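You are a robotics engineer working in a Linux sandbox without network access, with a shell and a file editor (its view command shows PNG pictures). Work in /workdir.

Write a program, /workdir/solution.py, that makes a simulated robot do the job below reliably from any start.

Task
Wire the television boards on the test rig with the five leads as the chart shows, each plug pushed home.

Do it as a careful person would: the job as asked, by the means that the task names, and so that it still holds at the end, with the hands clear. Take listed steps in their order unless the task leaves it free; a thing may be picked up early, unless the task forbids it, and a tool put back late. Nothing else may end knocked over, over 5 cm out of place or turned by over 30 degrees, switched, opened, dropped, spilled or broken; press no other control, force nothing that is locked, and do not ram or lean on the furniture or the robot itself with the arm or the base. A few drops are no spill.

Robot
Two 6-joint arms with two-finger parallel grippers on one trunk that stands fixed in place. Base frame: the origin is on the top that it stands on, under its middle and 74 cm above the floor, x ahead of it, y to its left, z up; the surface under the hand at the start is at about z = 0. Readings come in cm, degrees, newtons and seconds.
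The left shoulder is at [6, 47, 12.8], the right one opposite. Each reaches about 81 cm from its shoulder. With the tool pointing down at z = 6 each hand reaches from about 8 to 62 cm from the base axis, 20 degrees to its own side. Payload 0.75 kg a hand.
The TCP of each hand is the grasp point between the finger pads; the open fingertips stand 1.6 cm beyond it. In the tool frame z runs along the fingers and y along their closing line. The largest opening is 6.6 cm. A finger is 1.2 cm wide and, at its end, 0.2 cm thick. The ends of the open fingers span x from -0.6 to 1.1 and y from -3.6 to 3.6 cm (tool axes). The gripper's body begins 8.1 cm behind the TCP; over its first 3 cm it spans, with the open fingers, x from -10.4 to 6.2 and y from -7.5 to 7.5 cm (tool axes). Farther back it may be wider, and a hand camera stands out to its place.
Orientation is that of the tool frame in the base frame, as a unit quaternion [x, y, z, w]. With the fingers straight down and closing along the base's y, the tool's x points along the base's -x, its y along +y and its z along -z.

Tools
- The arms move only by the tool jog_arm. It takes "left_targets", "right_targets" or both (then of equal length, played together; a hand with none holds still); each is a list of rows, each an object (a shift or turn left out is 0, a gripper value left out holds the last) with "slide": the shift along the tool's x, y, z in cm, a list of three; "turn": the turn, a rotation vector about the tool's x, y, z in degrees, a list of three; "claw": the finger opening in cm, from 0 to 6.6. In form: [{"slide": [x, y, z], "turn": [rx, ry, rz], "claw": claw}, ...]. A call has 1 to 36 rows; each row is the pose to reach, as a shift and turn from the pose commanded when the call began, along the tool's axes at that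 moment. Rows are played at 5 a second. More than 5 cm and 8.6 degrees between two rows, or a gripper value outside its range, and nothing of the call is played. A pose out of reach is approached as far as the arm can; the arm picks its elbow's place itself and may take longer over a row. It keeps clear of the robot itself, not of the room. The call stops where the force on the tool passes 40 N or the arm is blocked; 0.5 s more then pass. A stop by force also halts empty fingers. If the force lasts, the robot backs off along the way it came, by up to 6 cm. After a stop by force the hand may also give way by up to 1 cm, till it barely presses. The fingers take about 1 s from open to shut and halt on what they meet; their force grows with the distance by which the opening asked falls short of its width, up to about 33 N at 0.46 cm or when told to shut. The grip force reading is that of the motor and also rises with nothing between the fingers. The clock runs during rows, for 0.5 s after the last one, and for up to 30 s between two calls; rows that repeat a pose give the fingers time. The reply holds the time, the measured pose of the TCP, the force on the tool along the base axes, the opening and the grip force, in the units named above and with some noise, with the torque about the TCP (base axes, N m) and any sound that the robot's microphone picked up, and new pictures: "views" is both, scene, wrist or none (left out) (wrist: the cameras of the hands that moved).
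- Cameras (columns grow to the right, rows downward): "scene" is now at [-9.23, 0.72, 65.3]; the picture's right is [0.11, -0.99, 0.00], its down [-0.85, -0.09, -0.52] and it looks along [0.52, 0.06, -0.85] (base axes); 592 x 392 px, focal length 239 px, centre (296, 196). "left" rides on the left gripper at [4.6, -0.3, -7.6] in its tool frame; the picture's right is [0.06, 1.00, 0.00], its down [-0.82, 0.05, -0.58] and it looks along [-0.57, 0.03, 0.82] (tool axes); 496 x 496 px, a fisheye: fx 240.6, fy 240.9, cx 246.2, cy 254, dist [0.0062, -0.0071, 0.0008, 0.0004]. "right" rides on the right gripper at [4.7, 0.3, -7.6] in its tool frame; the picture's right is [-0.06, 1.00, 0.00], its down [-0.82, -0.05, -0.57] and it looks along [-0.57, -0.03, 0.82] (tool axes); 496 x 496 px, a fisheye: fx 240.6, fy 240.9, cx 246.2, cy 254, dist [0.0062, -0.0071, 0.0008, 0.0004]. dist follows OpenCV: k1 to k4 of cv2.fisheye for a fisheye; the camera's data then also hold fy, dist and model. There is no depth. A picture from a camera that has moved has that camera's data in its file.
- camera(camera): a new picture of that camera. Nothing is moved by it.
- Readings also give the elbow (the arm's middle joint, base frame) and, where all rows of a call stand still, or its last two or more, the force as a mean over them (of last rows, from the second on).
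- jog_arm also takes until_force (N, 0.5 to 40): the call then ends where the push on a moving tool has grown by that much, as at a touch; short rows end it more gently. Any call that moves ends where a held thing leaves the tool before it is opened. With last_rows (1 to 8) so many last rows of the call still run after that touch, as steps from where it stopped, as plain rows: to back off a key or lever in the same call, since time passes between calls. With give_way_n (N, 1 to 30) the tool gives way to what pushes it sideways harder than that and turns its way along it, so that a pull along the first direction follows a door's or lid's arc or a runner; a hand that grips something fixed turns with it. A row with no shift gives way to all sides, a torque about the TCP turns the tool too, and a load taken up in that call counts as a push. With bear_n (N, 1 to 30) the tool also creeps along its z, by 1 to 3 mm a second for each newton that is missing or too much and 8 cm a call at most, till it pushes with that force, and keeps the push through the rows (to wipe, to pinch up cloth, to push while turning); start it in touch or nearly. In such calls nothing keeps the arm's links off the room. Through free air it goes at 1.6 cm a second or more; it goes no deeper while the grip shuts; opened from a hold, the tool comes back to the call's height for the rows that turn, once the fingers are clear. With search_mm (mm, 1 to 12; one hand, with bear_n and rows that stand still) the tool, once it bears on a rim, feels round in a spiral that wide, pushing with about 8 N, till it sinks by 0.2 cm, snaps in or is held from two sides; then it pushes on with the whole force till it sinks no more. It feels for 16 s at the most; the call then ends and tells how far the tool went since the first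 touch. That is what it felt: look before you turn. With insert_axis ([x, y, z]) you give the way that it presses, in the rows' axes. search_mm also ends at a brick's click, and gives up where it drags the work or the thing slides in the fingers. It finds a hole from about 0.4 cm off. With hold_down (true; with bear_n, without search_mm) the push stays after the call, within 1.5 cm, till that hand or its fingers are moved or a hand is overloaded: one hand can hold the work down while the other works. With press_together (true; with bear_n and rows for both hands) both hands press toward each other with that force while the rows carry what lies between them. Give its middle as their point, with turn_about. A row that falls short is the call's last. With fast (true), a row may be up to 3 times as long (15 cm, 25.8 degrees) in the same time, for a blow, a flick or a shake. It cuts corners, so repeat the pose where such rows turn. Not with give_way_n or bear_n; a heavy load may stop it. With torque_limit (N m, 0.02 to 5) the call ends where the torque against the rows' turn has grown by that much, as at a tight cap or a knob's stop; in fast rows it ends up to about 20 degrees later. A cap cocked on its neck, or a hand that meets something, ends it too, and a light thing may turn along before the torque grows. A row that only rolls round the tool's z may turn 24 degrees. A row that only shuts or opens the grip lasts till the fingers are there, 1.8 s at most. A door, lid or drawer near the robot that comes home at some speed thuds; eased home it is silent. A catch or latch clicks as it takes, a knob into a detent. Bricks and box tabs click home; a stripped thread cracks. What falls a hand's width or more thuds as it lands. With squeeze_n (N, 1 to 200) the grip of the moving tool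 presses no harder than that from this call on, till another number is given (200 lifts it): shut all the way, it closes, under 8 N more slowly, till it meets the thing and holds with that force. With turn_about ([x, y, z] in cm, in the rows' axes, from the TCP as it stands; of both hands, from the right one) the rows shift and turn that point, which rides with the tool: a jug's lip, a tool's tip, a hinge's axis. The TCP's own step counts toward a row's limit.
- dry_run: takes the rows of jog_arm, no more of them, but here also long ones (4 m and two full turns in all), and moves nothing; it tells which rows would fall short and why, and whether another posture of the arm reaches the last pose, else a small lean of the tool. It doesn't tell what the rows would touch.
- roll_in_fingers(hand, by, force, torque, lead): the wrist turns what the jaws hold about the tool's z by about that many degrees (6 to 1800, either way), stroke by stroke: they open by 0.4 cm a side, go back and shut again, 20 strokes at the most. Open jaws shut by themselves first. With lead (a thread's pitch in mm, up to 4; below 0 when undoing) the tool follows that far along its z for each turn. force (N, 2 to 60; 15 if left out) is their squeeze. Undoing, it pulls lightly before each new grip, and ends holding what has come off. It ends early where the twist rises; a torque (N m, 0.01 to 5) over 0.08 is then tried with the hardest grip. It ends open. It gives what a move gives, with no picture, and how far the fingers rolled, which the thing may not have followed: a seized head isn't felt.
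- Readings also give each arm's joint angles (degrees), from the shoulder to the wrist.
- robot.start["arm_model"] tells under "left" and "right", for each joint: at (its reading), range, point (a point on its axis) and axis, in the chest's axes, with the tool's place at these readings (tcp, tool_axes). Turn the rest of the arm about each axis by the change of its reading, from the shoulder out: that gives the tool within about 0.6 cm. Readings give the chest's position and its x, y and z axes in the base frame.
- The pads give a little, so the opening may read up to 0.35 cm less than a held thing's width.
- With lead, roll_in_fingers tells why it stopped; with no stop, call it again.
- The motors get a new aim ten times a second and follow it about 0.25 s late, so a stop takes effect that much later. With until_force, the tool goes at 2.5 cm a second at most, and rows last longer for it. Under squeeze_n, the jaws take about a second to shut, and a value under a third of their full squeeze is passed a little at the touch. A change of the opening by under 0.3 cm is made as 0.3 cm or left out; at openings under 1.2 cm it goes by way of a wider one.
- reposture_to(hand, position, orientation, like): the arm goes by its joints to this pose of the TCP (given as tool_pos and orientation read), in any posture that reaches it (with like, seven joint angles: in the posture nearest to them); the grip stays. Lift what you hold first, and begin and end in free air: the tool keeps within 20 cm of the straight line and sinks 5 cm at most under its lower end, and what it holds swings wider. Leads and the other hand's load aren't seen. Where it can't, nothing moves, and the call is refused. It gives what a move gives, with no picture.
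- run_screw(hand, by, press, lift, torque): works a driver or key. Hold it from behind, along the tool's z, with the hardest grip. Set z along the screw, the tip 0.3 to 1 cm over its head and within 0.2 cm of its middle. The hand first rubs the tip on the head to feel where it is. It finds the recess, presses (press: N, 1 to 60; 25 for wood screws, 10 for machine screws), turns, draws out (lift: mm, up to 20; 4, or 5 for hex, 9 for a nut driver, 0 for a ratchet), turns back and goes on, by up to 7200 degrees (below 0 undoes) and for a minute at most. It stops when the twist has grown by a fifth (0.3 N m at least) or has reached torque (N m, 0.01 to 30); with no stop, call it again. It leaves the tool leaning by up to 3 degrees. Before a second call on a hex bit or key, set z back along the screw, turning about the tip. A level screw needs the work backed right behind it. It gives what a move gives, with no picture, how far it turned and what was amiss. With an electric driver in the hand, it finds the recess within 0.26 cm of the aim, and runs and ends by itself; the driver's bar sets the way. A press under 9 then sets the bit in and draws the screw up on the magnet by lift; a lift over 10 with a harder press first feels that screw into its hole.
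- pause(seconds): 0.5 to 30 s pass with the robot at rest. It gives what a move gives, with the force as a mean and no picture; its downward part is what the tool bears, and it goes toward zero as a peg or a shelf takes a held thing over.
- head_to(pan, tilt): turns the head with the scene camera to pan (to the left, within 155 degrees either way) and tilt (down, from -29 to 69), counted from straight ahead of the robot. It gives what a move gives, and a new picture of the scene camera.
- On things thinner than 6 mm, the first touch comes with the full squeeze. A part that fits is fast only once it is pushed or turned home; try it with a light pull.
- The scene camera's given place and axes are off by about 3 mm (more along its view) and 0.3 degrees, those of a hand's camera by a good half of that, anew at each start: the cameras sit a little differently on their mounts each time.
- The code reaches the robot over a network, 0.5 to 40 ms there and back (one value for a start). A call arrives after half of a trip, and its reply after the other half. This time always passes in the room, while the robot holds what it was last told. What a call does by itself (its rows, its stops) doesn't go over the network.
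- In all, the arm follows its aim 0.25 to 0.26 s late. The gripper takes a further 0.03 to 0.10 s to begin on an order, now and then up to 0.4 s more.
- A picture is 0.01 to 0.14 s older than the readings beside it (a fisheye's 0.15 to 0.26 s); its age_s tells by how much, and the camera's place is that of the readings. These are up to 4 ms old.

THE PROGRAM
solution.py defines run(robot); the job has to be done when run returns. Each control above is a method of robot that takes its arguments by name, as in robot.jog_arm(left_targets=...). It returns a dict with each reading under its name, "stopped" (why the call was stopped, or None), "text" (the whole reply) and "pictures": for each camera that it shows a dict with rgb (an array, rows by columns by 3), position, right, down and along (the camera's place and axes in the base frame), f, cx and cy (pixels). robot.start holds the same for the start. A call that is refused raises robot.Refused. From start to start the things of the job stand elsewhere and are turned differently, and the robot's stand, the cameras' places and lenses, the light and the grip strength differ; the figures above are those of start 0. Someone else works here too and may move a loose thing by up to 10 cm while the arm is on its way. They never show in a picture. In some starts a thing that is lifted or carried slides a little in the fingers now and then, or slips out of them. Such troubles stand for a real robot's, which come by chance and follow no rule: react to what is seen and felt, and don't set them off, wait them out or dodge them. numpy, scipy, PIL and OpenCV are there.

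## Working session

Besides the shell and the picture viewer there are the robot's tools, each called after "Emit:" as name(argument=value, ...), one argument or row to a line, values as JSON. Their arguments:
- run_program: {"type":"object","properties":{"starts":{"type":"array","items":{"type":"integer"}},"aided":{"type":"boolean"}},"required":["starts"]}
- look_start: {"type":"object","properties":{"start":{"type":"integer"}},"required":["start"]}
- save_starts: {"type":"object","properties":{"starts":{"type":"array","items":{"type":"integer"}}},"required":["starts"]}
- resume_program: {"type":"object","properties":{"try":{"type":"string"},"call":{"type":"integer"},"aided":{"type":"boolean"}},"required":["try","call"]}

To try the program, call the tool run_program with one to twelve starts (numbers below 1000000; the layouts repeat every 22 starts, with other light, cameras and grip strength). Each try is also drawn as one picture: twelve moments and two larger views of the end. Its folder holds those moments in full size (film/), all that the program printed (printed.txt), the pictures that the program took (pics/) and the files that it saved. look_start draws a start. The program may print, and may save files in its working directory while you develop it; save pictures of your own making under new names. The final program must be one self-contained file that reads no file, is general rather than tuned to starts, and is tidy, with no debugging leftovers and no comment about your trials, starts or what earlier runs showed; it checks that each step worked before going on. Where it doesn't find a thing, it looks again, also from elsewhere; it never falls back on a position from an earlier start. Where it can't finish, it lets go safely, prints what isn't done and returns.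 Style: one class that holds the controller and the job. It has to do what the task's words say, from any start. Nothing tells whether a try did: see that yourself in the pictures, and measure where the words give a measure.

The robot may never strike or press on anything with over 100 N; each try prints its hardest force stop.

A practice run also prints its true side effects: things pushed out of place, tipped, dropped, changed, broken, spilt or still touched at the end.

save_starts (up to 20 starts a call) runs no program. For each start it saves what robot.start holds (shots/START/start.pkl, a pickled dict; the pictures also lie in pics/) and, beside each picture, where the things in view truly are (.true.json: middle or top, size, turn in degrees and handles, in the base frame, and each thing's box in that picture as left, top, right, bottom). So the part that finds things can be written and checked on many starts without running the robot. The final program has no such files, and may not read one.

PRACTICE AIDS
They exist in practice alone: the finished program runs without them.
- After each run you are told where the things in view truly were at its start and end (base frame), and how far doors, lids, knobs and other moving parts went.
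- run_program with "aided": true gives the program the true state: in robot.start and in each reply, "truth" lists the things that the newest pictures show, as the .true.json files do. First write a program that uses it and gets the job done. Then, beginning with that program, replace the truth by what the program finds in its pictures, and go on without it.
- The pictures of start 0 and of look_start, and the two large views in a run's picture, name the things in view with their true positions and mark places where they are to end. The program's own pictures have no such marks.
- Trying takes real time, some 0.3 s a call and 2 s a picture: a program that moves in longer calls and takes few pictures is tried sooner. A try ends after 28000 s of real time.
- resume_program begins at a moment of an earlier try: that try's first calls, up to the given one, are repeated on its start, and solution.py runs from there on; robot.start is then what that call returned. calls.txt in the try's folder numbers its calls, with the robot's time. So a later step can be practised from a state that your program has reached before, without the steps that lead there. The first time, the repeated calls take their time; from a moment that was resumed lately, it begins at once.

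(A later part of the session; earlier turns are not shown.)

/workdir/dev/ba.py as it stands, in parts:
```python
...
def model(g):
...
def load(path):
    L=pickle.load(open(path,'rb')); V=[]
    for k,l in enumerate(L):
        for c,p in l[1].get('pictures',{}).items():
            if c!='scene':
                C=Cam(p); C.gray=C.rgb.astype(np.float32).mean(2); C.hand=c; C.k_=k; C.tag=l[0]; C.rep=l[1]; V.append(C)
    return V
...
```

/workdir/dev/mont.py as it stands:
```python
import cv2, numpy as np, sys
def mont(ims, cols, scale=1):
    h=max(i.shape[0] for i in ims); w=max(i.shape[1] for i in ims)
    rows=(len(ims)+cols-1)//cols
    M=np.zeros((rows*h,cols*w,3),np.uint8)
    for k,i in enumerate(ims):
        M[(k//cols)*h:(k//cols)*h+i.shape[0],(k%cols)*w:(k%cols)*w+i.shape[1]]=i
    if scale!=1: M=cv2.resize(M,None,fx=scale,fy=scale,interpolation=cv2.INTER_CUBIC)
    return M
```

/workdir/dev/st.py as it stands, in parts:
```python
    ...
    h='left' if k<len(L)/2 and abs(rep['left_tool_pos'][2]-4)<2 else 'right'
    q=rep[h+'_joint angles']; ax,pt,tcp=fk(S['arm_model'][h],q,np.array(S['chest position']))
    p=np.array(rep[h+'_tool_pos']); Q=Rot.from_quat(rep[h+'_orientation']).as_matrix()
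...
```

View /workdir/dev/v/a.png

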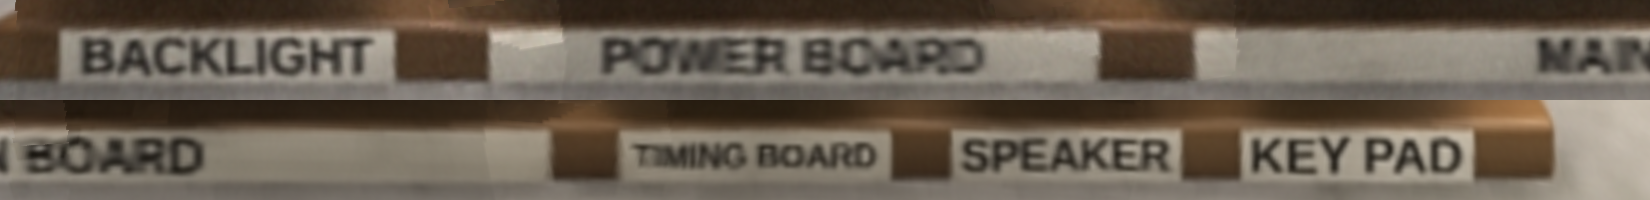

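```bash
cd /workdir; mkdir -p src; cat > src/10_head.py <<'EOF'
"""Wire the television boards on the test rig as the chart shows.

The head camera reads the chart and finds the rig and the loose plugs.  The hand
cameras then do the fine work: a model of the rig's edges tells where the hand
truly is, and a model of the plug tells how the plug lies or is held.

Lengths are in cm, angles in radians unless named otherwise, poses are 4 x 4
matrices.  The job is done in the rig's frame: x = 0 is the plane of the
sockets' faces with x pointing into them, y = 0 the middle of the main board and
z = 0 the table.  A plug's frame sits in the middle of its body, x toward its tip.
"""
from types import SimpleNamespace

import cv2
import numpy as np
from scipy.ndimage import gaussian_filter1d
from scipy.spatial.transform import Rotation

DEG = np.pi / 180
HANDS = ("left", "right")

# The rig; sockets are counted from the left, as on the chart.
SOCKET_Y = (29.41, 21.05, 15.14, 7.82, 2.61, -2.61, -7.82, -14.15, -20.36, -26.17)
WIDE_SOCKETS = (2, 3, 6, 7)
MOUTH_Z = 3.83
NAME_PLATES = ((26.04, 32.82), (11.96, 24.24), (-10.09, 10.09),
               (-16.84, -11.40), (-22.66, -18.04), (-28.50, -23.84))

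# The leads: the hue of each as a direction among the colours, and its plugs' widths.
HUES = {"red": (2, -1, -1), "yellow": (1.15, 0.6, -1.75), "green": (-1.3, 1.7, -0.4),
        "blue": (-1.35, -0.3, 1.65), "black": None}
BODY_WIDTH = {"red": 1.4, "yellow": 1.4, "green": 1.4, "blue": 1.7, "black": 1.7}
BODY_HALF_LENGTH = 1.0
BODY_HALF_HEIGHT = 0.5
TIP_END = 1.7

# A finger's outline as its hand camera sees it: tool axes, y counted from the pad.
FINGER_HEEL, FINGER_TOE = (0.848, 0.034, 1.764), (-0.138, -0.009, 1.644)
FINGER_FRONT, FINGER_BACK = (-2.864, 0.755, -5.882), (1.636, 2.07, -2.46)
FINGER_OUTLINE = (FINGER_BACK, FINGER_HEEL, FINGER_TOE, FINGER_FRONT, (-2.2, 0.75, -7.6),
                  (1.6, 3.3, -7.6), (2.4, 3.2, -5.4), (2.2, 4.2, -3.4))

# The joints from shoulder to wrist: stiffness (N cm per radian) and half the play that friction leaves.
JOINT_STIFFNESS = np.array([1.28, 5.5, 4.3, 1.15, 2.4, 0.15]) * 100 / DEG
JOINT_PLAY = np.array([0.20, 0.58, 0.45, 0.28, 0.28, 0.20]) * DEG

# How far an arm's readings may be off: joint zeros, the rig's place and turn,
# and a rest at the tool that holds only near the pose where it was seen.
ERROR_SPREAD = np.r_[np.array([0.7, 0.7, 0.7, 3.5, 3.5, 3.5]) * DEG, 0.8, 0.8, 0.3, 1.2 * DEG,
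                     0.14, 0.14, 0.14, 0.45 * DEG, 0.45 * DEG, 0.45 * DEG]

TILT = 15 * DEG  # forward lean of the fingers, which lets the hand camera see the sockets' faces


# ---------------------------------------------------------------- poses

def pose(shift=(0, 0, 0), turn=(0, 0, 0)):
    """The pose with this origin and this rotation vector."""
    matrix = np.eye(4)
    matrix[:3, :3] = cv2.Rodrigues(np.array(turn, float))[0]
    matrix[:3, 3] = shift
    return matrix


def twist(matrix):
    """A pose's origin and rotation vector as one vector of six."""
    return np.r_[matrix[:3, 3], Rotation.from_matrix(matrix[:3, :3]).as_rotvec()]


def inverse(matrix):
    result = np.eye(4)
    result[:3, :3] = matrix[:3, :3].T
    result[:3, 3] = -matrix[:3, :3].T @ matrix[:3, 3]
    return result


def apply(matrix, points):
    return np.asarray(points, float) @ matrix[:3, :3].T + matrix[:3, 3]


def heading(matrix):
    """The turn of a pose about the vertical, taken from its y axis."""
    return np.arctan2(-matrix[0, 1], matrix[1, 1])


def hand_pose(point, yaw=0.0, tilt=TILT):
    """The tool at a point, fingers down and leaning forward, its camera behind them."""
    return pose(point, (0, 0, yaw)) @ pose(turn=(0, np.pi - tilt, 0))


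def between(start, end, share):
    step = twist(inverse(start) @ end) * share
    return start @ pose(step[:3], step[3:])


def unit(vectors):
    vectors = np.asarray(vectors, float)
    return vectors / np.maximum(np.linalg.norm(vectors, axis=-1, keepdims=True), 1e-12)


# ---------------------------------------------------------------- pictures

def camera_pose(picture):
    """The camera's pose in the base frame, as given with the picture."""
    axes = np.array([picture["right"], picture["down"], picture["along"]], float).T
    return pose(picture["position"], Rotation.from_matrix(axes).as_rotvec())


def project(picture, points):
    """The pixels of points given in the camera's frame."""
    focal = np.array([picture["f"], picture.get("fy", picture["f"])])
    centre = np.array([picture["cx"], picture["cy"]])
    if picture.get("model") != "fisheye":
        return points[..., :2] / np.maximum(points[..., 2:], 1e-3) * focal + centre
    radius = np.maximum(np.hypot(points[..., 0], points[..., 1]), 1e-9)
    angle = np.arctan2(radius, points[..., 2])
    bent = angle * np.polyval([*picture["dist"][::-1], 1.0], angle ** 2)
    return points[..., :2] * (bent / radius)[..., None] * focal + centre


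def sample(image, pixels, interpolation=cv2.INTER_LINEAR):
    """An image's values on a grid of pixel positions; zero outside it."""
    pixels = pixels.astype(np.float32)
    return cv2.remap(image, pixels[..., 0], pixels[..., 1], interpolation)


def ramp(values, low, high):
    return np.clip((values - low) / (high - low), 0, 1)


def make_view(picture, camera, clear):
    """A picture with its camera's pose and the mask of its usable pixels, white balanced."""
    rgb = picture["rgb"].astype(np.float32)
    usable = rgb[clear]
    level = usable.mean(1)
    pale = (level > np.percentile(level, 40)) & (np.ptp(usable, axis=1) < 0.3 * level) & (usable.max(1) < 252)
    white = np.median(usable[pale] if pale.sum() > 200 else usable, axis=0)
    rgb *= 160 / np.maximum(white, 1)
    return SimpleNamespace(picture=picture, camera=camera, clear=clear, rgb=rgb, grey=rgb.mean(2))


def plane_view(view, frame, xs, ys):
    """A view's colours and usable mask on the grid xs by ys of a frame's plane z = 0."""
    grid = np.stack(np.broadcast_arrays(xs[:, None], ys[None, :], 0.0), -1)
    pixels = project(view.picture, apply(inverse(view.camera) @ frame, grid))
    return sample(view.rgb, pixels), sample(view.clear.astype(np.float32), pixels) > 0.99


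def tint(rgb, colour):
    """How much of a lead's hue each pixel holds (for black: how dark it is), in grey levels."""
    if HUES[colour] is None:
        return -rgb.mean(-1)
    return rgb @ unit(HUES[colour]).astype(np.float32)


def saturation(rgb, colour):
    """A pixel's tint relative to its brightness, less what it holds of other hues."""
    level = rgb.mean(-1)
    chroma = np.linalg.norm(rgb - level[..., None], axis=-1)
    along = tint(rgb, colour)
    across = np.sqrt(np.maximum(chroma ** 2 - along ** 2, 0))
    return (along - 1.2 * across) / (level + 25)


# ---------------------------------------------------------------- edge models

def edge_rows(start, end, faces, inward, spacing, channel=0, weight=1.0):
    """Sample points of one edge: place, direction, both faces' normals, brighter side, channel, weight."""
    start, end = np.array(start, float), np.array(end, float)
    count = max(1, round(np.linalg.norm(end - start) / spacing))
    return [np.r_[start + (end - start) * (k + 1) / (count + 1), unit(end - start), *faces, inward, channel, weight]
            for k in range(count)]


def box_rows(box, spacing, open_back=False, **kind):
    """The edges of a box that is brighter than what lies around it."""
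    box, axes, rows = np.array(box, float), np.eye(3), []
    for axis, first, second in ((0, 1, 2), (1, 0, 2), (2, 0, 1)):
        for i, j in ((0, 0), (0, 1), (1, 0), (1, 1)):
            if open_back is not False and first == 0 and i == open_back:
                continue
            ends = box.copy()
            ends[:, first], ends[:, second] = box[i, first], box[j, second]
            faces = (axes[first] * (2 * i - 1), axes[second] * (2 * j - 1))
            rows += edge_rows(*ends, faces, -faces[0] - faces[1], spacing, **kind)
    return rows


def edge_model(rows, boxes=()):
    rows = np.array(rows)
    return SimpleNamespace(points=rows[:, :3], along=rows[:, 3:6], faces=rows[:, 6:12].reshape(-1, 2, 3),
                           inward=rows[:, 12:15], channel=rows[:, 15].astype(int), weight=rows[:, 16],
                           boxes=np.array(boxes, float).reshape(-1, 2, 3))


def rig_model(plugged=()):
    """The sockets, their label blocks and the name plates; plugs in the given sockets hide a part."""
    rows, boxes = [], []
    flat = ((-1, 0, 0), (1, 0, 0))
    for socket, y in enumerate(SOCKET_Y):
        block, label = ((0, y - 1.05, 3.0), (1.49, y + 1.05, 4.68)), ((1.49, y - 2.27, 3.0), (3.06, y + 2.27, 4.64))
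        rows += box_rows(block, 0.4, open_back=1) + box_rows(label, 0.5, weight=0.8)
        boxes += [block, label]
        half = 0.634 if socket in WIDE_SOCKETS else 0.478
        for side in (-1, 1):
            z = MOUTH_Z + side * 0.322
            rows += edge_rows((0, y - half, z), (0, y + half, z), flat, (0, 0, side), 0.25, weight=1.5)
            rows += edge_rows((0, y + side * half, 3.51), (0, y + side * half, 4.15), flat, (0, side, 0), 0.3, weight=1.5)
        if socket in plugged:
            boxes += [((-2.2, y - 0.95, 3.25), (-0.03, y + 0.95, 4.45)), ((-6, y - 0.5, 3.0), (-2.2, y + 0.5, 4.2))]
    for low, high in NAME_PLATES:
        rows += edge_rows((0.395, low, 0.94), (0.395, high, 0.94), flat, (0, 0, -1), 0.6, weight=0.8)
        for y, side in ((low, 1), (high, -1)):
            rows += edge_rows((0.395, y, 0.05), (0.395, y, 0.9), flat, (0, side, 0), 0.4, weight=0.8)
    return edge_model(rows, boxes)


def plug_model(colour):
    """A plug's body, told by its tint (channel 1), and its pale tip."""
    half = BODY_WIDTH[colour] / 2
    body = ((-0.985, -half + 0.015, -0.475), (0.985, half - 0.015, 0.475))
    tip = ((0.985, -half + 0.3, -0.215), (TIP_END, half - 0.3, 0.215))
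    sleeve = ((-2.5, -0.4, -0.36), (-0.985, 0.4, 0.36))
    return edge_model(box_rows(body, 0.22, channel=1) + box_rows(tip, 0.22, open_back=0), (body, tip, sleeve))


def finger_points(points, opening, side):
    return (np.array(points, float) + (0, opening / 2, 0)) * (1, side, 1)


def finger_model(opening):
    """The dark fingers' outlines in the tool's frame."""
    rows, flat = [], ((1, 0, 0), (-1, 0, 0))
    for side in (-1, 1):
        back, heel, toe, front = finger_points(FINGER_OUTLINE[:4], opening, side)
        rows += edge_rows(toe, front, flat, (0, -side, 0), 0.5) + edge_rows(heel, toe, flat, (0, -side, 0), 0.4)
        rows += edge_rows(heel, 0.85 * back + 0.15 * heel, flat, (0, side, 0), 0.35)
    return edge_model(rows)


def lens_mask(picture):
    """The pixels that a camera's lens covers."""
    rows, columns = np.indices(picture["rgb"].shape[:2])
    if picture.get("model") != "fisheye":
        return rows >= 0
    return np.hypot(columns - picture["cx"], rows - picture["cy"]) < 255


def hand_mask(picture, mount, opening, margin=2):
    """The pixels of a hand camera that the hand itself leaves free."""
    covered = np.zeros(picture["rgb"].shape[:2], np.uint8)
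    for side in (-1, 1):
        corners = finger_points(FINGER_OUTLINE, opening, side)
        outline = np.linspace(corners, np.roll(corners, -1, 0), 12, axis=1).reshape(-1, 3)
        cv2.fillPoly(covered, [project(picture, apply(inverse(mount), outline)).round().astype(np.int32)], 1)
    around = np.linspace(-9, 9, 25)[:, None] * (0, 1, 0) + (-2.3, 0, -6.3)
    rim = project(picture, apply(inverse(mount), around)).round().astype(np.int32)
    cv2.fillPoly(covered, [np.r_[rim, rim[::-1] + (0, 400)].astype(np.int32)], 1)
    covered = cv2.dilate(covered, cv2.getStructuringElement(cv2.MORPH_ELLIPSE, (2 * margin + 1,) * 2))
    return lens_mask(picture) & (covered == 0)


# ---------------------------------------------------------------- fitting a model to a picture

def behind_boxes(points, eye, boxes):
    """Which points some box hides from the eye."""
    if not len(boxes):
        return np.zeros(len(points), bool)
    toward = eye - points
    toward = np.where(np.abs(toward) < 1e-9, 1e-9, toward)[:, None]
    low, high = (boxes[:, 0] + 0.02 - points[:, None]) / toward, (boxes[:, 1] - 0.02 - points[:, None]) / toward
    enter, leave = np.minimum(low, high).max(2), np.maximum(low, high).min(2)
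    return ((leave > enter) & (leave > 0) & (enter < 1)).any(1)


def visible_edges(view, model, to_camera, clear):
    """The model's edge points in sight: index, pixel, normal toward the brighter side, and whether that side is known."""
    eye = inverse(to_camera)[:3, 3]
    facing = np.einsum("nij,nj->ni", model.faces, unit(eye - model.points))
    pixels = project(view.picture, apply(to_camera, model.points))
    cell = pixels.round().astype(int)
    inside = ((cell >= 4) & (cell < np.array(clear.shape[::-1]) - 4)).all(1)
    index = np.flatnonzero(inside & (facing.max(1) > 0.08))
    index = index[clear[cell[index, 1], cell[index, 0]]]
    index = index[~behind_boxes(model.points[index], eye, model.boxes)]
    points, pixels = model.points[index], pixels[index]
    along = project(view.picture, apply(to_camera, points + 0.01 * model.along[index])) - pixels
    inward = project(view.picture, apply(to_camera, points + 0.01 * model.inward[index])) - pixels
    normals = unit(along[:, ::-1] * (1, -1))
    normals *= np.where((normals * inward).sum(1) < 0, -1, 1)[:, None]
    return index, pixels, normals, facing[index].min(1) < 0.12


def edge_offsets(channels, which, pixels, normals, signed, reach):
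    """For each point, how far along its normal the nearest clear edge lies, and that edge's slope."""
    steps = np.arange(-reach - 3, reach + 3.01, 0.5)
    sideways = np.linspace(-1.8, 1.8, 4)[None, None, :, None] * (normals[:, ::-1] * (1, -1))[:, None, None]
    grid = (pixels[:, None, None] + steps[None, :, None, None] * normals[:, None, None] + sideways)
    profiles = np.array([sample(image, grid.reshape(len(pixels), -1, 2), cv2.INTER_CUBIC) for image in channels])
    rows = np.arange(len(pixels))
    profiles = profiles[np.where(signed, which, 0), rows].reshape(len(pixels), len(steps), -1).mean(2)
    slope = 2 * gaussian_filter1d(profiles, 1.6, axis=1, order=1)
    slope = np.where(signed[:, None], slope, np.abs(slope))
    middle = slope[:, 1:-1]
    peaks = (middle >= slope[:, :-2]) & (middle > slope[:, 2:]) & (np.abs(steps[1:-1]) <= reach) & (middle > 0)
    merit = np.where(peaks, np.sqrt(np.abs(middle)) * np.exp(-(steps[1:-1] / reach) ** 2), 0)
    best = merit.argmax(1) + 1
    before, peak, after = slope[rows, best - 1], slope[rows, best], slope[rows, best + 1]
    offsets = steps[best] + 0.25 * (before - after) / np.minimum(before - 2 * peak + after, -1e-6)
    found = merit.max(1) > 0
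    return np.where(found, offsets, 0), np.where(found, peak, 0)


def best_shift(channels, clear, model, edges, span, rolls):
    """The pixels to which a shift and one of the rolls best lay the edge points on the picture's edges."""
    index, pixels, normals, signed = edges
    slopes = []
    for image in channels:
        smooth = cv2.GaussianBlur(image, (0, 0), 1.2)
        slopes.append([np.pad(cv2.Sobel(smooth, cv2.CV_32F, *order) * clear / 8, span + 40) for order in ((1, 0), (0, 1))])
    middle, size = pixels.mean(0), 2 * span + 1
    near = 1 - 0.15 * (np.hypot(*(np.indices((size, size)) - span)) / span) ** 2
    best_score, best_pixels = -np.inf, pixels
    for roll in rolls:
        rolled = middle + (pixels - middle) @ pose(turn=(0, 0, roll))[:2, :2].T
        score = np.zeros((size, size), np.float32)
        for k, (u, v), normal, known in zip(index, rolled.round().astype(int) + 40, normals, signed):
            across, down = (part[v:v + size, u:u + size] for part in slopes[model.channel[k] if known else 0])
            slope = np.tanh((across * normal[0] + down * normal[1]) / 9)
            score += model.weight[k] * (slope if known else 0.5 * np.abs(slope))
        score *= near
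        if score.max() > best_score:
            v, u = np.unravel_index(score.argmax(), score.shape)
            best_score, best_pixels = score.max(), rolled + (u - span, v - span)
    return best_pixels


def fit_model(view, model, place, prior, channels=None, clear=None, span=0, rolls=(0,), reaches=(4, 3, 2, 2)):
    """The twist that lays a model on a view's edges.

    place(twist) gives the pose that takes the model into the camera's frame, and prior is the
    twist's covariance.  With span, the model is first sought that many pixels around.  The
    result holds the twist, its covariance, and the number and share of edge points that agree.
    """
    channels = channels or [view.grey]
    clear = view.clear if clear is None else clear
    stiffness, state = np.linalg.inv(prior), np.zeros(6)
    result = SimpleNamespace(twist=state, covariance=prior, count=0, share=0.0)

    def settle(state, points, pixels, normals, weights, scale):
        def misses(state):
            return ((project(view.picture, apply(place(state), points)) - pixels) * normals).sum(1)
        for _ in range(3):
            miss = misses(state)
            slopes = np.array([(misses(state + step) - miss) / 1e-5 for step in np.eye(6) * 1e-5])
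            trust = weights / (1 + (miss / scale) ** 2) / 0.7 ** 2
            information = (slopes * trust) @ slopes.T + stiffness
            state = state - np.linalg.solve(information, slopes @ (trust * miss) + stiffness @ state)
        return state, np.linalg.inv(information), misses(state)

    for reach in ((None,) if span else ()) + tuple(reaches):
        index, pixels, normals, signed = edges = visible_edges(view, model, place(state), clear)
        if len(index) < 8:
            return result
        points = model.points[index]
        if reach is None:
            moved = best_shift(channels, clear, model, edges, span, rolls)
            both = np.repeat(np.eye(2), len(index), 0)
            state = settle(state, np.r_[points, points], np.r_[moved, moved], both, np.full(len(both), 2 / len(index)), 1e3)[0]
            continue
        offsets, slopes = edge_offsets(channels, model.channel[index], pixels, normals, signed, reach)
        weights = model.weight[index] * ramp(slopes, 1.5, 10) * np.where(signed, 1, 0.6)
        state, covariance, miss = settle(state, points, pixels + offsets[:, None] * normals, normals, weights, reach / 3.5)
    agree = (np.abs(miss) < 1.0) & (slopes > 3) & signed
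    return SimpleNamespace(twist=state, covariance=covariance, count=int(agree.sum()), share=agree.sum() / max(signed.sum(), 1))


def fit_plug(view, colour, guess, spread, clear=None, **search):
    """A plug's pose near a guess, with the fit; spread is the guess's uncertainty along and about the plug's axes."""
    to_camera = inverse(view.camera) @ guess
    prior = np.diag(np.square(spread)) if np.ndim(spread) == 1 else spread
    fit = fit_model(view, plug_model(colour), lambda x: to_camera @ pose(x[:3], x[3:]), prior,
                    [view.grey, tint(view.rgb, colour)], clear, **search)
    fit.pose = guess @ pose(fit.twist[:3], fit.twist[3:])
    return fit


# ---------------------------------------------------------------- finding things

def find_rig(view):
    """The rig's pose in the frame of the view's camera pose, from its blue main board and its edges."""
    xs, ys = np.arange(15, 70, 0.25), np.arange(-45, 45, 0.25)
    rgb, _ = plane_view(view, pose((0, 0, 3.0)), xs, ys)
    blue = ((rgb[..., 2] - rgb[..., 0]) / (rgb.mean(2) + 25) > 0.25).astype(np.uint8)
    blue = cv2.morphologyEx(cv2.morphologyEx(blue, cv2.MORPH_CLOSE, np.ones((5, 5))), cv2.MORPH_OPEN, np.ones((7, 7)))
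    count, labels, stats, _ = cv2.connectedComponentsWithStats(blue)
    if count < 2:
        return None
    rows, columns = np.nonzero(labels == 1 + stats[1:, cv2.CC_STAT_AREA].argmax())
    if not 17 < np.ptp(ys[columns]) < 25:
        return None
    guess = pose((np.percentile(xs[rows], 98) - 11.3, (ys[columns].min() + ys[columns].max()) / 2, 0))
    to_camera = inverse(view.camera) @ guess
    prior = np.diag(np.square((2, 2, 0.01, 1e-4, 1e-4, 8 * DEG)))
    fit = fit_model(view, rig_model(), lambda x: to_camera @ pose(x[:3], x[3:]), prior,
                    span=7, rolls=np.arange(-8, 8.1, 1.0) * DEG, reaches=(1.5, 1.5))
    return guess @ pose(fit.twist[:3], fit.twist[3:]) if fit.share > 0.3 else None


def plug_kernels(colour, yaw, step):
    """Masks of a plug seen from above: body, its flanks, tip, the tip's flanks, cord and the cord's flanks."""
    reach = np.arange(-round(3.4 / step), round(3.4 / step) + 1) * step
    along = reach[:, None] * np.cos(yaw) + reach[None, :] * np.sin(yaw)
    across = np.abs(reach[None, :] * np.cos(yaw) - reach[:, None] * np.sin(yaw))
    half = BODY_WIDTH[colour] / 2
    kernels = []
    for back, front, inner, outer in ((-0.85, 0.85, -1, half - 0.12), (-0.9, 0.9, half + 0.35, half + 0.8),
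                                      (1.2, 1.65, -1, half - 0.35), (1.35, 2.4, -1, half),
                                      (-2.9, -1.3, -1, 0.2), (-2.9, -1.5, 0.65, 1.1)):
        mask = ramp(np.minimum(np.minimum(along - back, front - along), np.minimum(across - inner, outer - across)),
                    -step / 2, step / 2)
        kernels.append((mask / mask.sum()).astype(np.float32))
    return kernels


def find_plugs(view, colour, xs, ys):
    """The plugs of a colour that lie on the table within the grid xs by ys, as (score, pose), best first."""
    step = xs[1] - xs[0]
    rgb, seen = plane_view(view, pose((0, 0, 0.7)), xs, ys)
    seen &= (xs < 0.3)[:, None]
    grey = np.where(seen, rgb.mean(2), 0).astype(np.float32)
    disc = cv2.getStructuringElement(cv2.MORPH_ELLIPSE, (round(3.2 / step) | 1,) * 2)
    table = cv2.morphologyEx(cv2.morphologyEx(grey, cv2.MORPH_OPEN, np.ones((round(1.1 / step) | 1,) * 2)), cv2.MORPH_CLOSE, disc)
    light = grey / np.maximum(table, 20)
    if HUES[colour] is None:
        plain = 1 - ramp(np.ptp(rgb, axis=2) / (grey + 25), 0.16, 0.3)
        match = ramp(1 - light, 0.12, 0.38) * plain
    else:
        match = ramp(saturation(rgb, colour), 0.04, 0.2)
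    match = (match * seen).astype(np.float32)
    pale = (ramp(light, 0.8, 1.3) * seen * (1 - match)).astype(np.float32)
    best, best_yaw = np.zeros_like(match), np.zeros_like(match)
    for yaw in np.arange(-180, 180, 7.5) * DEG:
        body, flanks, tip, front, cord, beside = plug_kernels(colour, yaw, step)
        filled = cv2.filter2D(match, -1, body)
        shape = cv2.filter2D(match, -1, 0.35 * (cord - beside) - 0.6 * flanks - 0.3 * front) + 0.25 * cv2.filter2D(pale, -1, tip)
        score = np.where(filled > 0.6, filled + shape, 0)
        best_yaw[score > best] = yaw
        best = np.maximum(best, score)
    found = []
    while best.max() > 0.75 and len(found) < 4:
        i, j = np.unravel_index(best.argmax(), best.shape)
        found.append((float(best[i, j]), pose((xs[i], ys[j], BODY_HALF_HEIGHT), (0, 0, best_yaw[i, j]))))
        best[np.hypot(xs[:, None] - xs[i], ys[None, :] - ys[j]) < 1.5] = 0
    return found
EOF
cat > dev/t_scene.py <<'EOF'
import sys,pickle,json,time; sys.path.insert(0,'dev')
exec(open('src/10_head.py').read())
from mont import mont
np.set_printoptions(linewidth=200,suppress=True,precision=2)
ims=[]
for s in range(20):
    S=pickle.load(open(f'shots/{s}/start.pkl','rb')); P=S['pictures']['scene']
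    v=make_view(P,camera_pose(P),lens_mask(P)); t0=time.time(); rig=find_rig(v); t1=time.time()
    if rig is None: print(s,'no rig'); continue
    v.camera=inverse(rig)@v.camera
    T=json.load(open(f'shots/{s}/pics/000_scene.true.json'))['things']; out=[]
    for c in HUES:
        F=find_plugs(v,c,np.arange(-30,2,0.2),np.arange(-50,52,0.2)); tr=[t for t in T if t['name']==c+' plug']
        for sc,p in F:
            q=rig@p; cen=apply(q,(0.35,0,0)); t=min(tr,key=lambda t:np.linalg.norm(cen-t['centre']))
            out.append(f"{c[:3]} {sc:.2f} {np.linalg.norm((cen-t['centre'])[:2]):.1f} {(heading(q)/DEG-t['yaw']-90+180)%360-180:.0f};")
    print(s,rig[:2,3],round(heading(rig)/DEG,1),len(out),' '.join(out))
print(t1-t0,time.time()-t1)
EOF
python3 dev/t_scene.py
```

```text
0 [31.95  0.  ] -0.2 19 red 1.53 0.6 -0; red 1.52 0.6 -2; red 1.08 1.6 -158; red 1.06 1.7 163; yel 1.54 0.5 -3; yel 1.53 0.4 -2; yel 1.01 2.2 162; yel 0.99 2.3 163; gre 1.47 0.6 3; gre 1.39 0.3 3; gre 0.87 2.1 160; blu 1.46 0.4 -4; blu 1.42 0.3 -4; blu 0.90 1.9 153; blu 0.82 2.0 153; bla 1.57 0.4 -2; bla 1.55 0.3 -0; bla 1.23 72.8 -159; bla 0.86 72.3 21;
1 [42.08  5.2 ] -0.1 18 red 1.19 11.1 -179; red 1.18 0.9 8; red 1.18 0.1 -7; red 1.17 11.5 -179; yel 1.46 0.6 -1; yel 1.43 0.5 -1; yel 1.04 13.2 -83; yel 1.00 2.1 157; gre 1.47 0.6 -5; gre 1.45 0.6 3; gre 0.98 1.8 -162; gre 0.91 2.0 160; blu 1.51 0.6 -1; blu 1.50 0.5 -1; blu 0.99 2.0 -158; blu 0.96 2.0 -158; bla 1.53 0.5 -1; bla 1.50 0.5 -1;
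2 [37.55 -4.91] 0.2 19 red 1.40 1.0 3; red 1.39 0.9 3; red 1.10 10.6 -177; red 1.09 10.7 176; yel 1.46 1.0 -2; yel 1.33 1.1 -2; yel 1.14 12.2 -160; yel 1.05 10.7 178; gre 1.52 0.9 3; gre 1.47 0.9 -5; gre 0.92 1.4 160; gre 0.88 1.5 -162; blu 1.53 1.0 -4; blu 1.48 1.1 -4; blu 1.04 1.4 154; blu 0.99 1.5 154; bla 1.56 0.7 0; bla 1.54 0.6 0; bla 0.86 2.0 158;
3 [32.24  0.08] 0.1 20 red 1.55 0.6 -2; red 1.48 0.8 5; red 1.08 11.0 178; red 1.03 12.3 155; yel 1.53 0.7 -1; yel 1.51 0.6 0; yel 1.06 12.7 89; yel 1.06 13.0 158; gre 1.57 0.8 3; gre 1.54 0.6 3; gre 0.98 1.7 -162; gre 0.87 1.9 160; blu 1.54 0.8 0; blu 1.53 0.6 1; blu 0.96 1.7 158; blu 0.96 1.6 -156; bla 1.58 0.6 -2; bla 1.54 0.7 -2; bla 0.92 1.8 155; bla 0.90 1.6 -152;
4 [42.5  -4.93] -0.3 20 red 1.50 1.1 0; red 1.48 1.2 0; red 1.06 1.1 -157; red 1.05 10.8 -52; yel 1.43 1.0 -3; yel 1.35 0.8 -10; yel 0.99 1.6 155; yel 0.98 1.5 155; gre 1.47 0.9 -2; gre 1.46 0.9 -2; gre 0.90 1.6 163; gre 0.88 1.5 -160; blu 1.50 0.9 -0; blu 1.45 1.0 -0; blu 0.98 1.7 157; blu 0.97 1.6 157; bla 1.56 0.7 2; bla 1.53 0.9 2; bla 1.04 68.8 -28; bla 0.95 61.3 -118;
5 [32.14 -0.45] -0.2 18 red 1.25 0.7 9; red 1.14 1.3 1; red 1.04 10.8 -179; red 1.02 9.7 -171; yel 1.49 0.4 2; yel 1.42 0.4 2; yel 1.03 1.8 159; yel 1.00 1.8 159; gre 1.36 0.6 1; gre 1.34 0.5 1; blu 1.42 0.7 0; blu 1.40 0.5 0; blu 0.94 1.6 -157; blu 0.89 1.8 -157; bla 1.57 0.5 -1; bla 1.40 0.5 -1; bla 1.31 68.0 164; bla 0.91 1.9 -159;
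6 [31.81  0.21] 0.2 18 red 1.53 0.5 4; red 1.51 0.5 4; red 1.06 13.9 116; red 1.05 12.1 -64; yel 1.52 0.6 -3; yel 1.51 0.5 -3; yel 1.06 13.0 -78; yel 1.05 13.2 80; gre 1.43 0.5 2; gre 1.41 0.6 1; gre 0.79 2.0 -164; blu 1.53 0.5 -1; blu 1.50 0.6 3; blu 0.90 2.1 157; blu 0.88 1.9 -154; bla 1.47 0.3 -2; bla 1.42 0.6 6; bla 0.98 71.0 -2;
7 [37.15 -5.22] -0.3 20 red 1.28 0.7 1; red 1.27 0.5 1; red 1.03 12.6 -157; red 1.01 10.7 -179; yel 1.45 0.4 -5; yel 1.41 0.4 -5; yel 0.99 1.9 153; yel 0.97 11.1 -50; gre 1.42 0.4 1; gre 1.41 0.4 1; gre 0.82 1.8 -179; gre 0.76 1.8 -179; blu 1.52 0.4 -0; blu 1.46 0.4 -0; blu 0.95 1.8 157; blu 0.88 1.9 157; bla 1.55 0.4 1; bla 1.55 0.5 1; bla 0.94 1.7 -156; bla 0.82 1.9 159;
8 [41.7  0. ] 0.2 20 red 1.35 0.4 5; red 1.28 0.4 5; red 1.11 11.4 178; red 1.09 13.6 -145; yel 1.51 0.1 -2; yel 1.50 0.3 -2; yel 1.02 2.2 163; yel 0.99 2.2 163; gre 1.48 0.3 2; gre 1.46 0.3 2; gre 0.96 2.3 -155; gre 0.87 2.4 167; blu 1.48 0.2 1; blu 1.44 0.2 1; blu 1.01 2.2 -156; blu 0.99 2.4 -156; bla 1.55 0.3 -2; bla 1.55 0.3 -2; bla 1.03 66.1 -85; bla 0.97 2.4 -160;
9 [37.58 -0.16] 0.1 16 red 1.44 1.1 3; red 1.43 1.3 2; red 1.23 11.3 152; red 1.10 9.0 -35; yel 1.47 0.9 -4; yel 1.43 0.9 3; yel 1.05 1.4 -162; yel 1.01 1.5 161; gre 1.31 0.7 1; gre 1.29 0.8 9; blu 1.37 0.8 -2; blu 1.34 0.7 5; blu 0.84 1.5 163; blu 0.76 1.5 -160; bla 1.49 0.7 3; bla 1.47 0.6 2;
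10 [32.26 -0.28] 0.1 20 red 1.53 0.7 4; red 1.52 0.6 4; red 1.06 1.7 -153; red 1.03 10.8 177; yel 1.54 0.7 -2; yel 1.51 0.8 2; yel 1.10 12.3 92; yel 1.05 12.0 -70; gre 1.48 0.7 3; gre 1.46 0.7 3; gre 0.92 1.6 -162; gre 0.89 1.6 -162; blu 1.53 0.6 1; blu 1.53 0.7 -2; blu 0.96 1.6 155; blu 0.92 1.7 159; bla 1.58 0.5 2; bla 1.57 0.6 2; bla 1.22 77.1 -171; bla 0.93 1.7 -156;
11 [31.94  0.01] -0.1 20 red 1.55 0.5 -1; red 1.54 0.6 -3; red 1.04 11.4 170; red 1.03 13.5 104; yel 1.51 0.5 -5; yel 1.47 0.4 -5; yel 1.09 12.9 77; yel 1.04 12.6 -73; gre 1.54 0.3 -3; gre 1.50 0.5 -3; gre 0.94 1.9 -160; gre 0.93 2.1 162; blu 1.53 0.4 -0; blu 1.52 0.4 -0; blu 0.97 2.1 157; blu 0.94 2.1 157; bla 1.54 0.4 3; bla 1.54 0.5 3; bla 1.24 63.3 -162; bla 0.93 62.6 18;
12 [31.85  0.29] -0.3 18 red 1.53 1.2 5; red 1.47 1.2 -2; red 1.05 13.7 118; red 1.04 11.3 178; yel 1.51 0.3 1; yel 1.43 0.4 1; yel 1.05 12.3 -59; yel 1.02 13.2 76; gre 1.39 0.9 3; gre 1.39 0.6 2; blu 1.42 0.6 2; blu 1.34 0.3 -6; blu 0.95 2.2 159; blu 0.94 2.1 159; bla 1.45 1.0 5; bla 1.42 1.1 5; bla 1.00 32.3 -130; bla 0.92 30.3 -25;
13 [32.71  4.51] 0.2 20 red 1.22 0.9 1; red 1.19 0.4 -6; red 1.15 10.6 -179; red 1.11 11.6 -171; yel 1.42 1.0 2; yel 1.26 1.4 -6; yel 1.08 12.5 77; yel 1.07 11.7 167; gre 1.49 1.0 3; gre 1.48 0.8 3; gre 0.94 1.3 168; gre 0.92 1.5 -162; blu 1.54 1.1 2; blu 1.50 1.2 2; blu 1.04 1.2 -156; blu 1.00 1.3 -156; bla 1.57 0.8 1; bla 1.55 0.8 1; bla 0.97 1.6 -157; bla 0.96 1.5 -157;
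14 [ 41.93 -10.08] -0.0 20 red 1.55 0.4 -2; red 1.51 0.3 -2; red 1.04 1.9 -159; red 1.03 13.3 103; yel 1.53 0.5 -1; yel 1.49 0.4 -1; yel 1.05 2.0 156; yel 1.03 12.5 -166; gre 1.51 0.3 -2; gre 1.48 0.4 -2; gre 0.92 2.0 -159; gre 0.89 2.0 163; blu 1.50 0.3 -5; blu 1.50 0.4 -5; blu 0.93 2.0 152; blu 0.89 2.1 152; bla 1.55 0.2 -3; bla 1.55 0.2 -3; bla 1.01 63.4 -108; bla 0.93 2.0 -161;
15 [36.76 -5.29] -0.4 18 red 1.35 0.1 3; red 1.34 0.3 3; red 0.97 2.2 -155; red 0.97 2.2 -155; yel 1.46 0.2 1; yel 1.45 0.2 1; yel 0.94 2.5 159; yel 0.92 2.5 159; gre 1.43 0.3 3; gre 1.40 0.1 -4; gre 0.92 2.0 -162; gre 0.80 2.3 168; blu 1.40 0.0 -1; blu 1.38 0.2 -1; blu 0.99 2.2 156; blu 0.85 2.3 156; bla 1.54 0.2 1; bla 1.52 0.1 1;
16 [36.35 -5.18] -0.1 17 red 1.42 0.3 4; red 1.35 0.3 4; red 1.09 12.1 -176; red 1.08 11.6 176; yel 1.48 0.5 -1; yel 1.43 0.5 -1; yel 0.95 2.5 156; yel 0.90 2.6 156; gre 1.37 0.3 2; gre 1.34 0.4 2; gre 0.87 2.5 167; blu 1.49 0.3 -0; blu 1.46 0.4 -0; blu 0.89 2.7 157; blu 0.88 2.6 -158; bla 1.51 0.6 4; bla 1.45 0.5 -3;
17 [37.  -9.8] 0.3 19 red 1.53 0.4 -2; red 1.52 0.7 4; red 1.05 2.0 -161; red 1.01 14.0 95; yel 1.47 0.6 1; yel 1.46 0.7 1; yel 1.02 1.9 159; yel 1.00 2.0 159; gre 1.44 0.5 -3; gre 1.39 0.7 1; gre 0.87 1.9 -168; gre 0.81 1.9 174; blu 1.43 0.7 -0; blu 1.40 0.7 -1; blu 0.91 1.9 -159; blu 0.90 1.9 -158; bla 1.57 0.6 1; bla 1.52 0.4 1; bla 0.89 2.2 -157;
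18 [37. -5.] -0.1 17 red 1.40 0.3 4; red 1.34 0.3 4; red 1.12 11.0 177; red 1.10 11.2 177; yel 1.47 0.4 -6; yel 1.45 0.6 2; yel 1.06 2.0 159; yel 0.98 2.2 159; gre 1.40 0.6 5; gre 1.35 0.5 -3; gre 0.88 1.9 -160; blu 1.48 0.6 -0; blu 1.47 0.5 -0; blu 0.90 2.0 157; blu 0.89 2.0 157; bla 1.57 0.3 0; bla 1.54 0.3 0;
19 [41.62 -0.43] 0.0 20 red 1.29 0.3 2; red 1.26 0.2 2; red 1.02 11.7 175; red 0.98 11.1 175; yel 1.32 0.1 -1; yel 1.16 0.3 -1; yel 0.96 2.3 156; yel 0.83 2.5 156; gre 1.42 0.3 -1; gre 1.40 0.3 -1; gre 0.85 2.6 -166; gre 0.76 2.5 172; blu 1.49 0.1 2; blu 1.39 0.3 2; blu 0.92 2.3 -156; blu 0.84 2.6 159; bla 1.55 0.2 2; bla 1.53 0.3 2; bla 1.11 65.6 -88; bla 0.88 63.4 70;
0.18056130409240723 2.403933048248291
```

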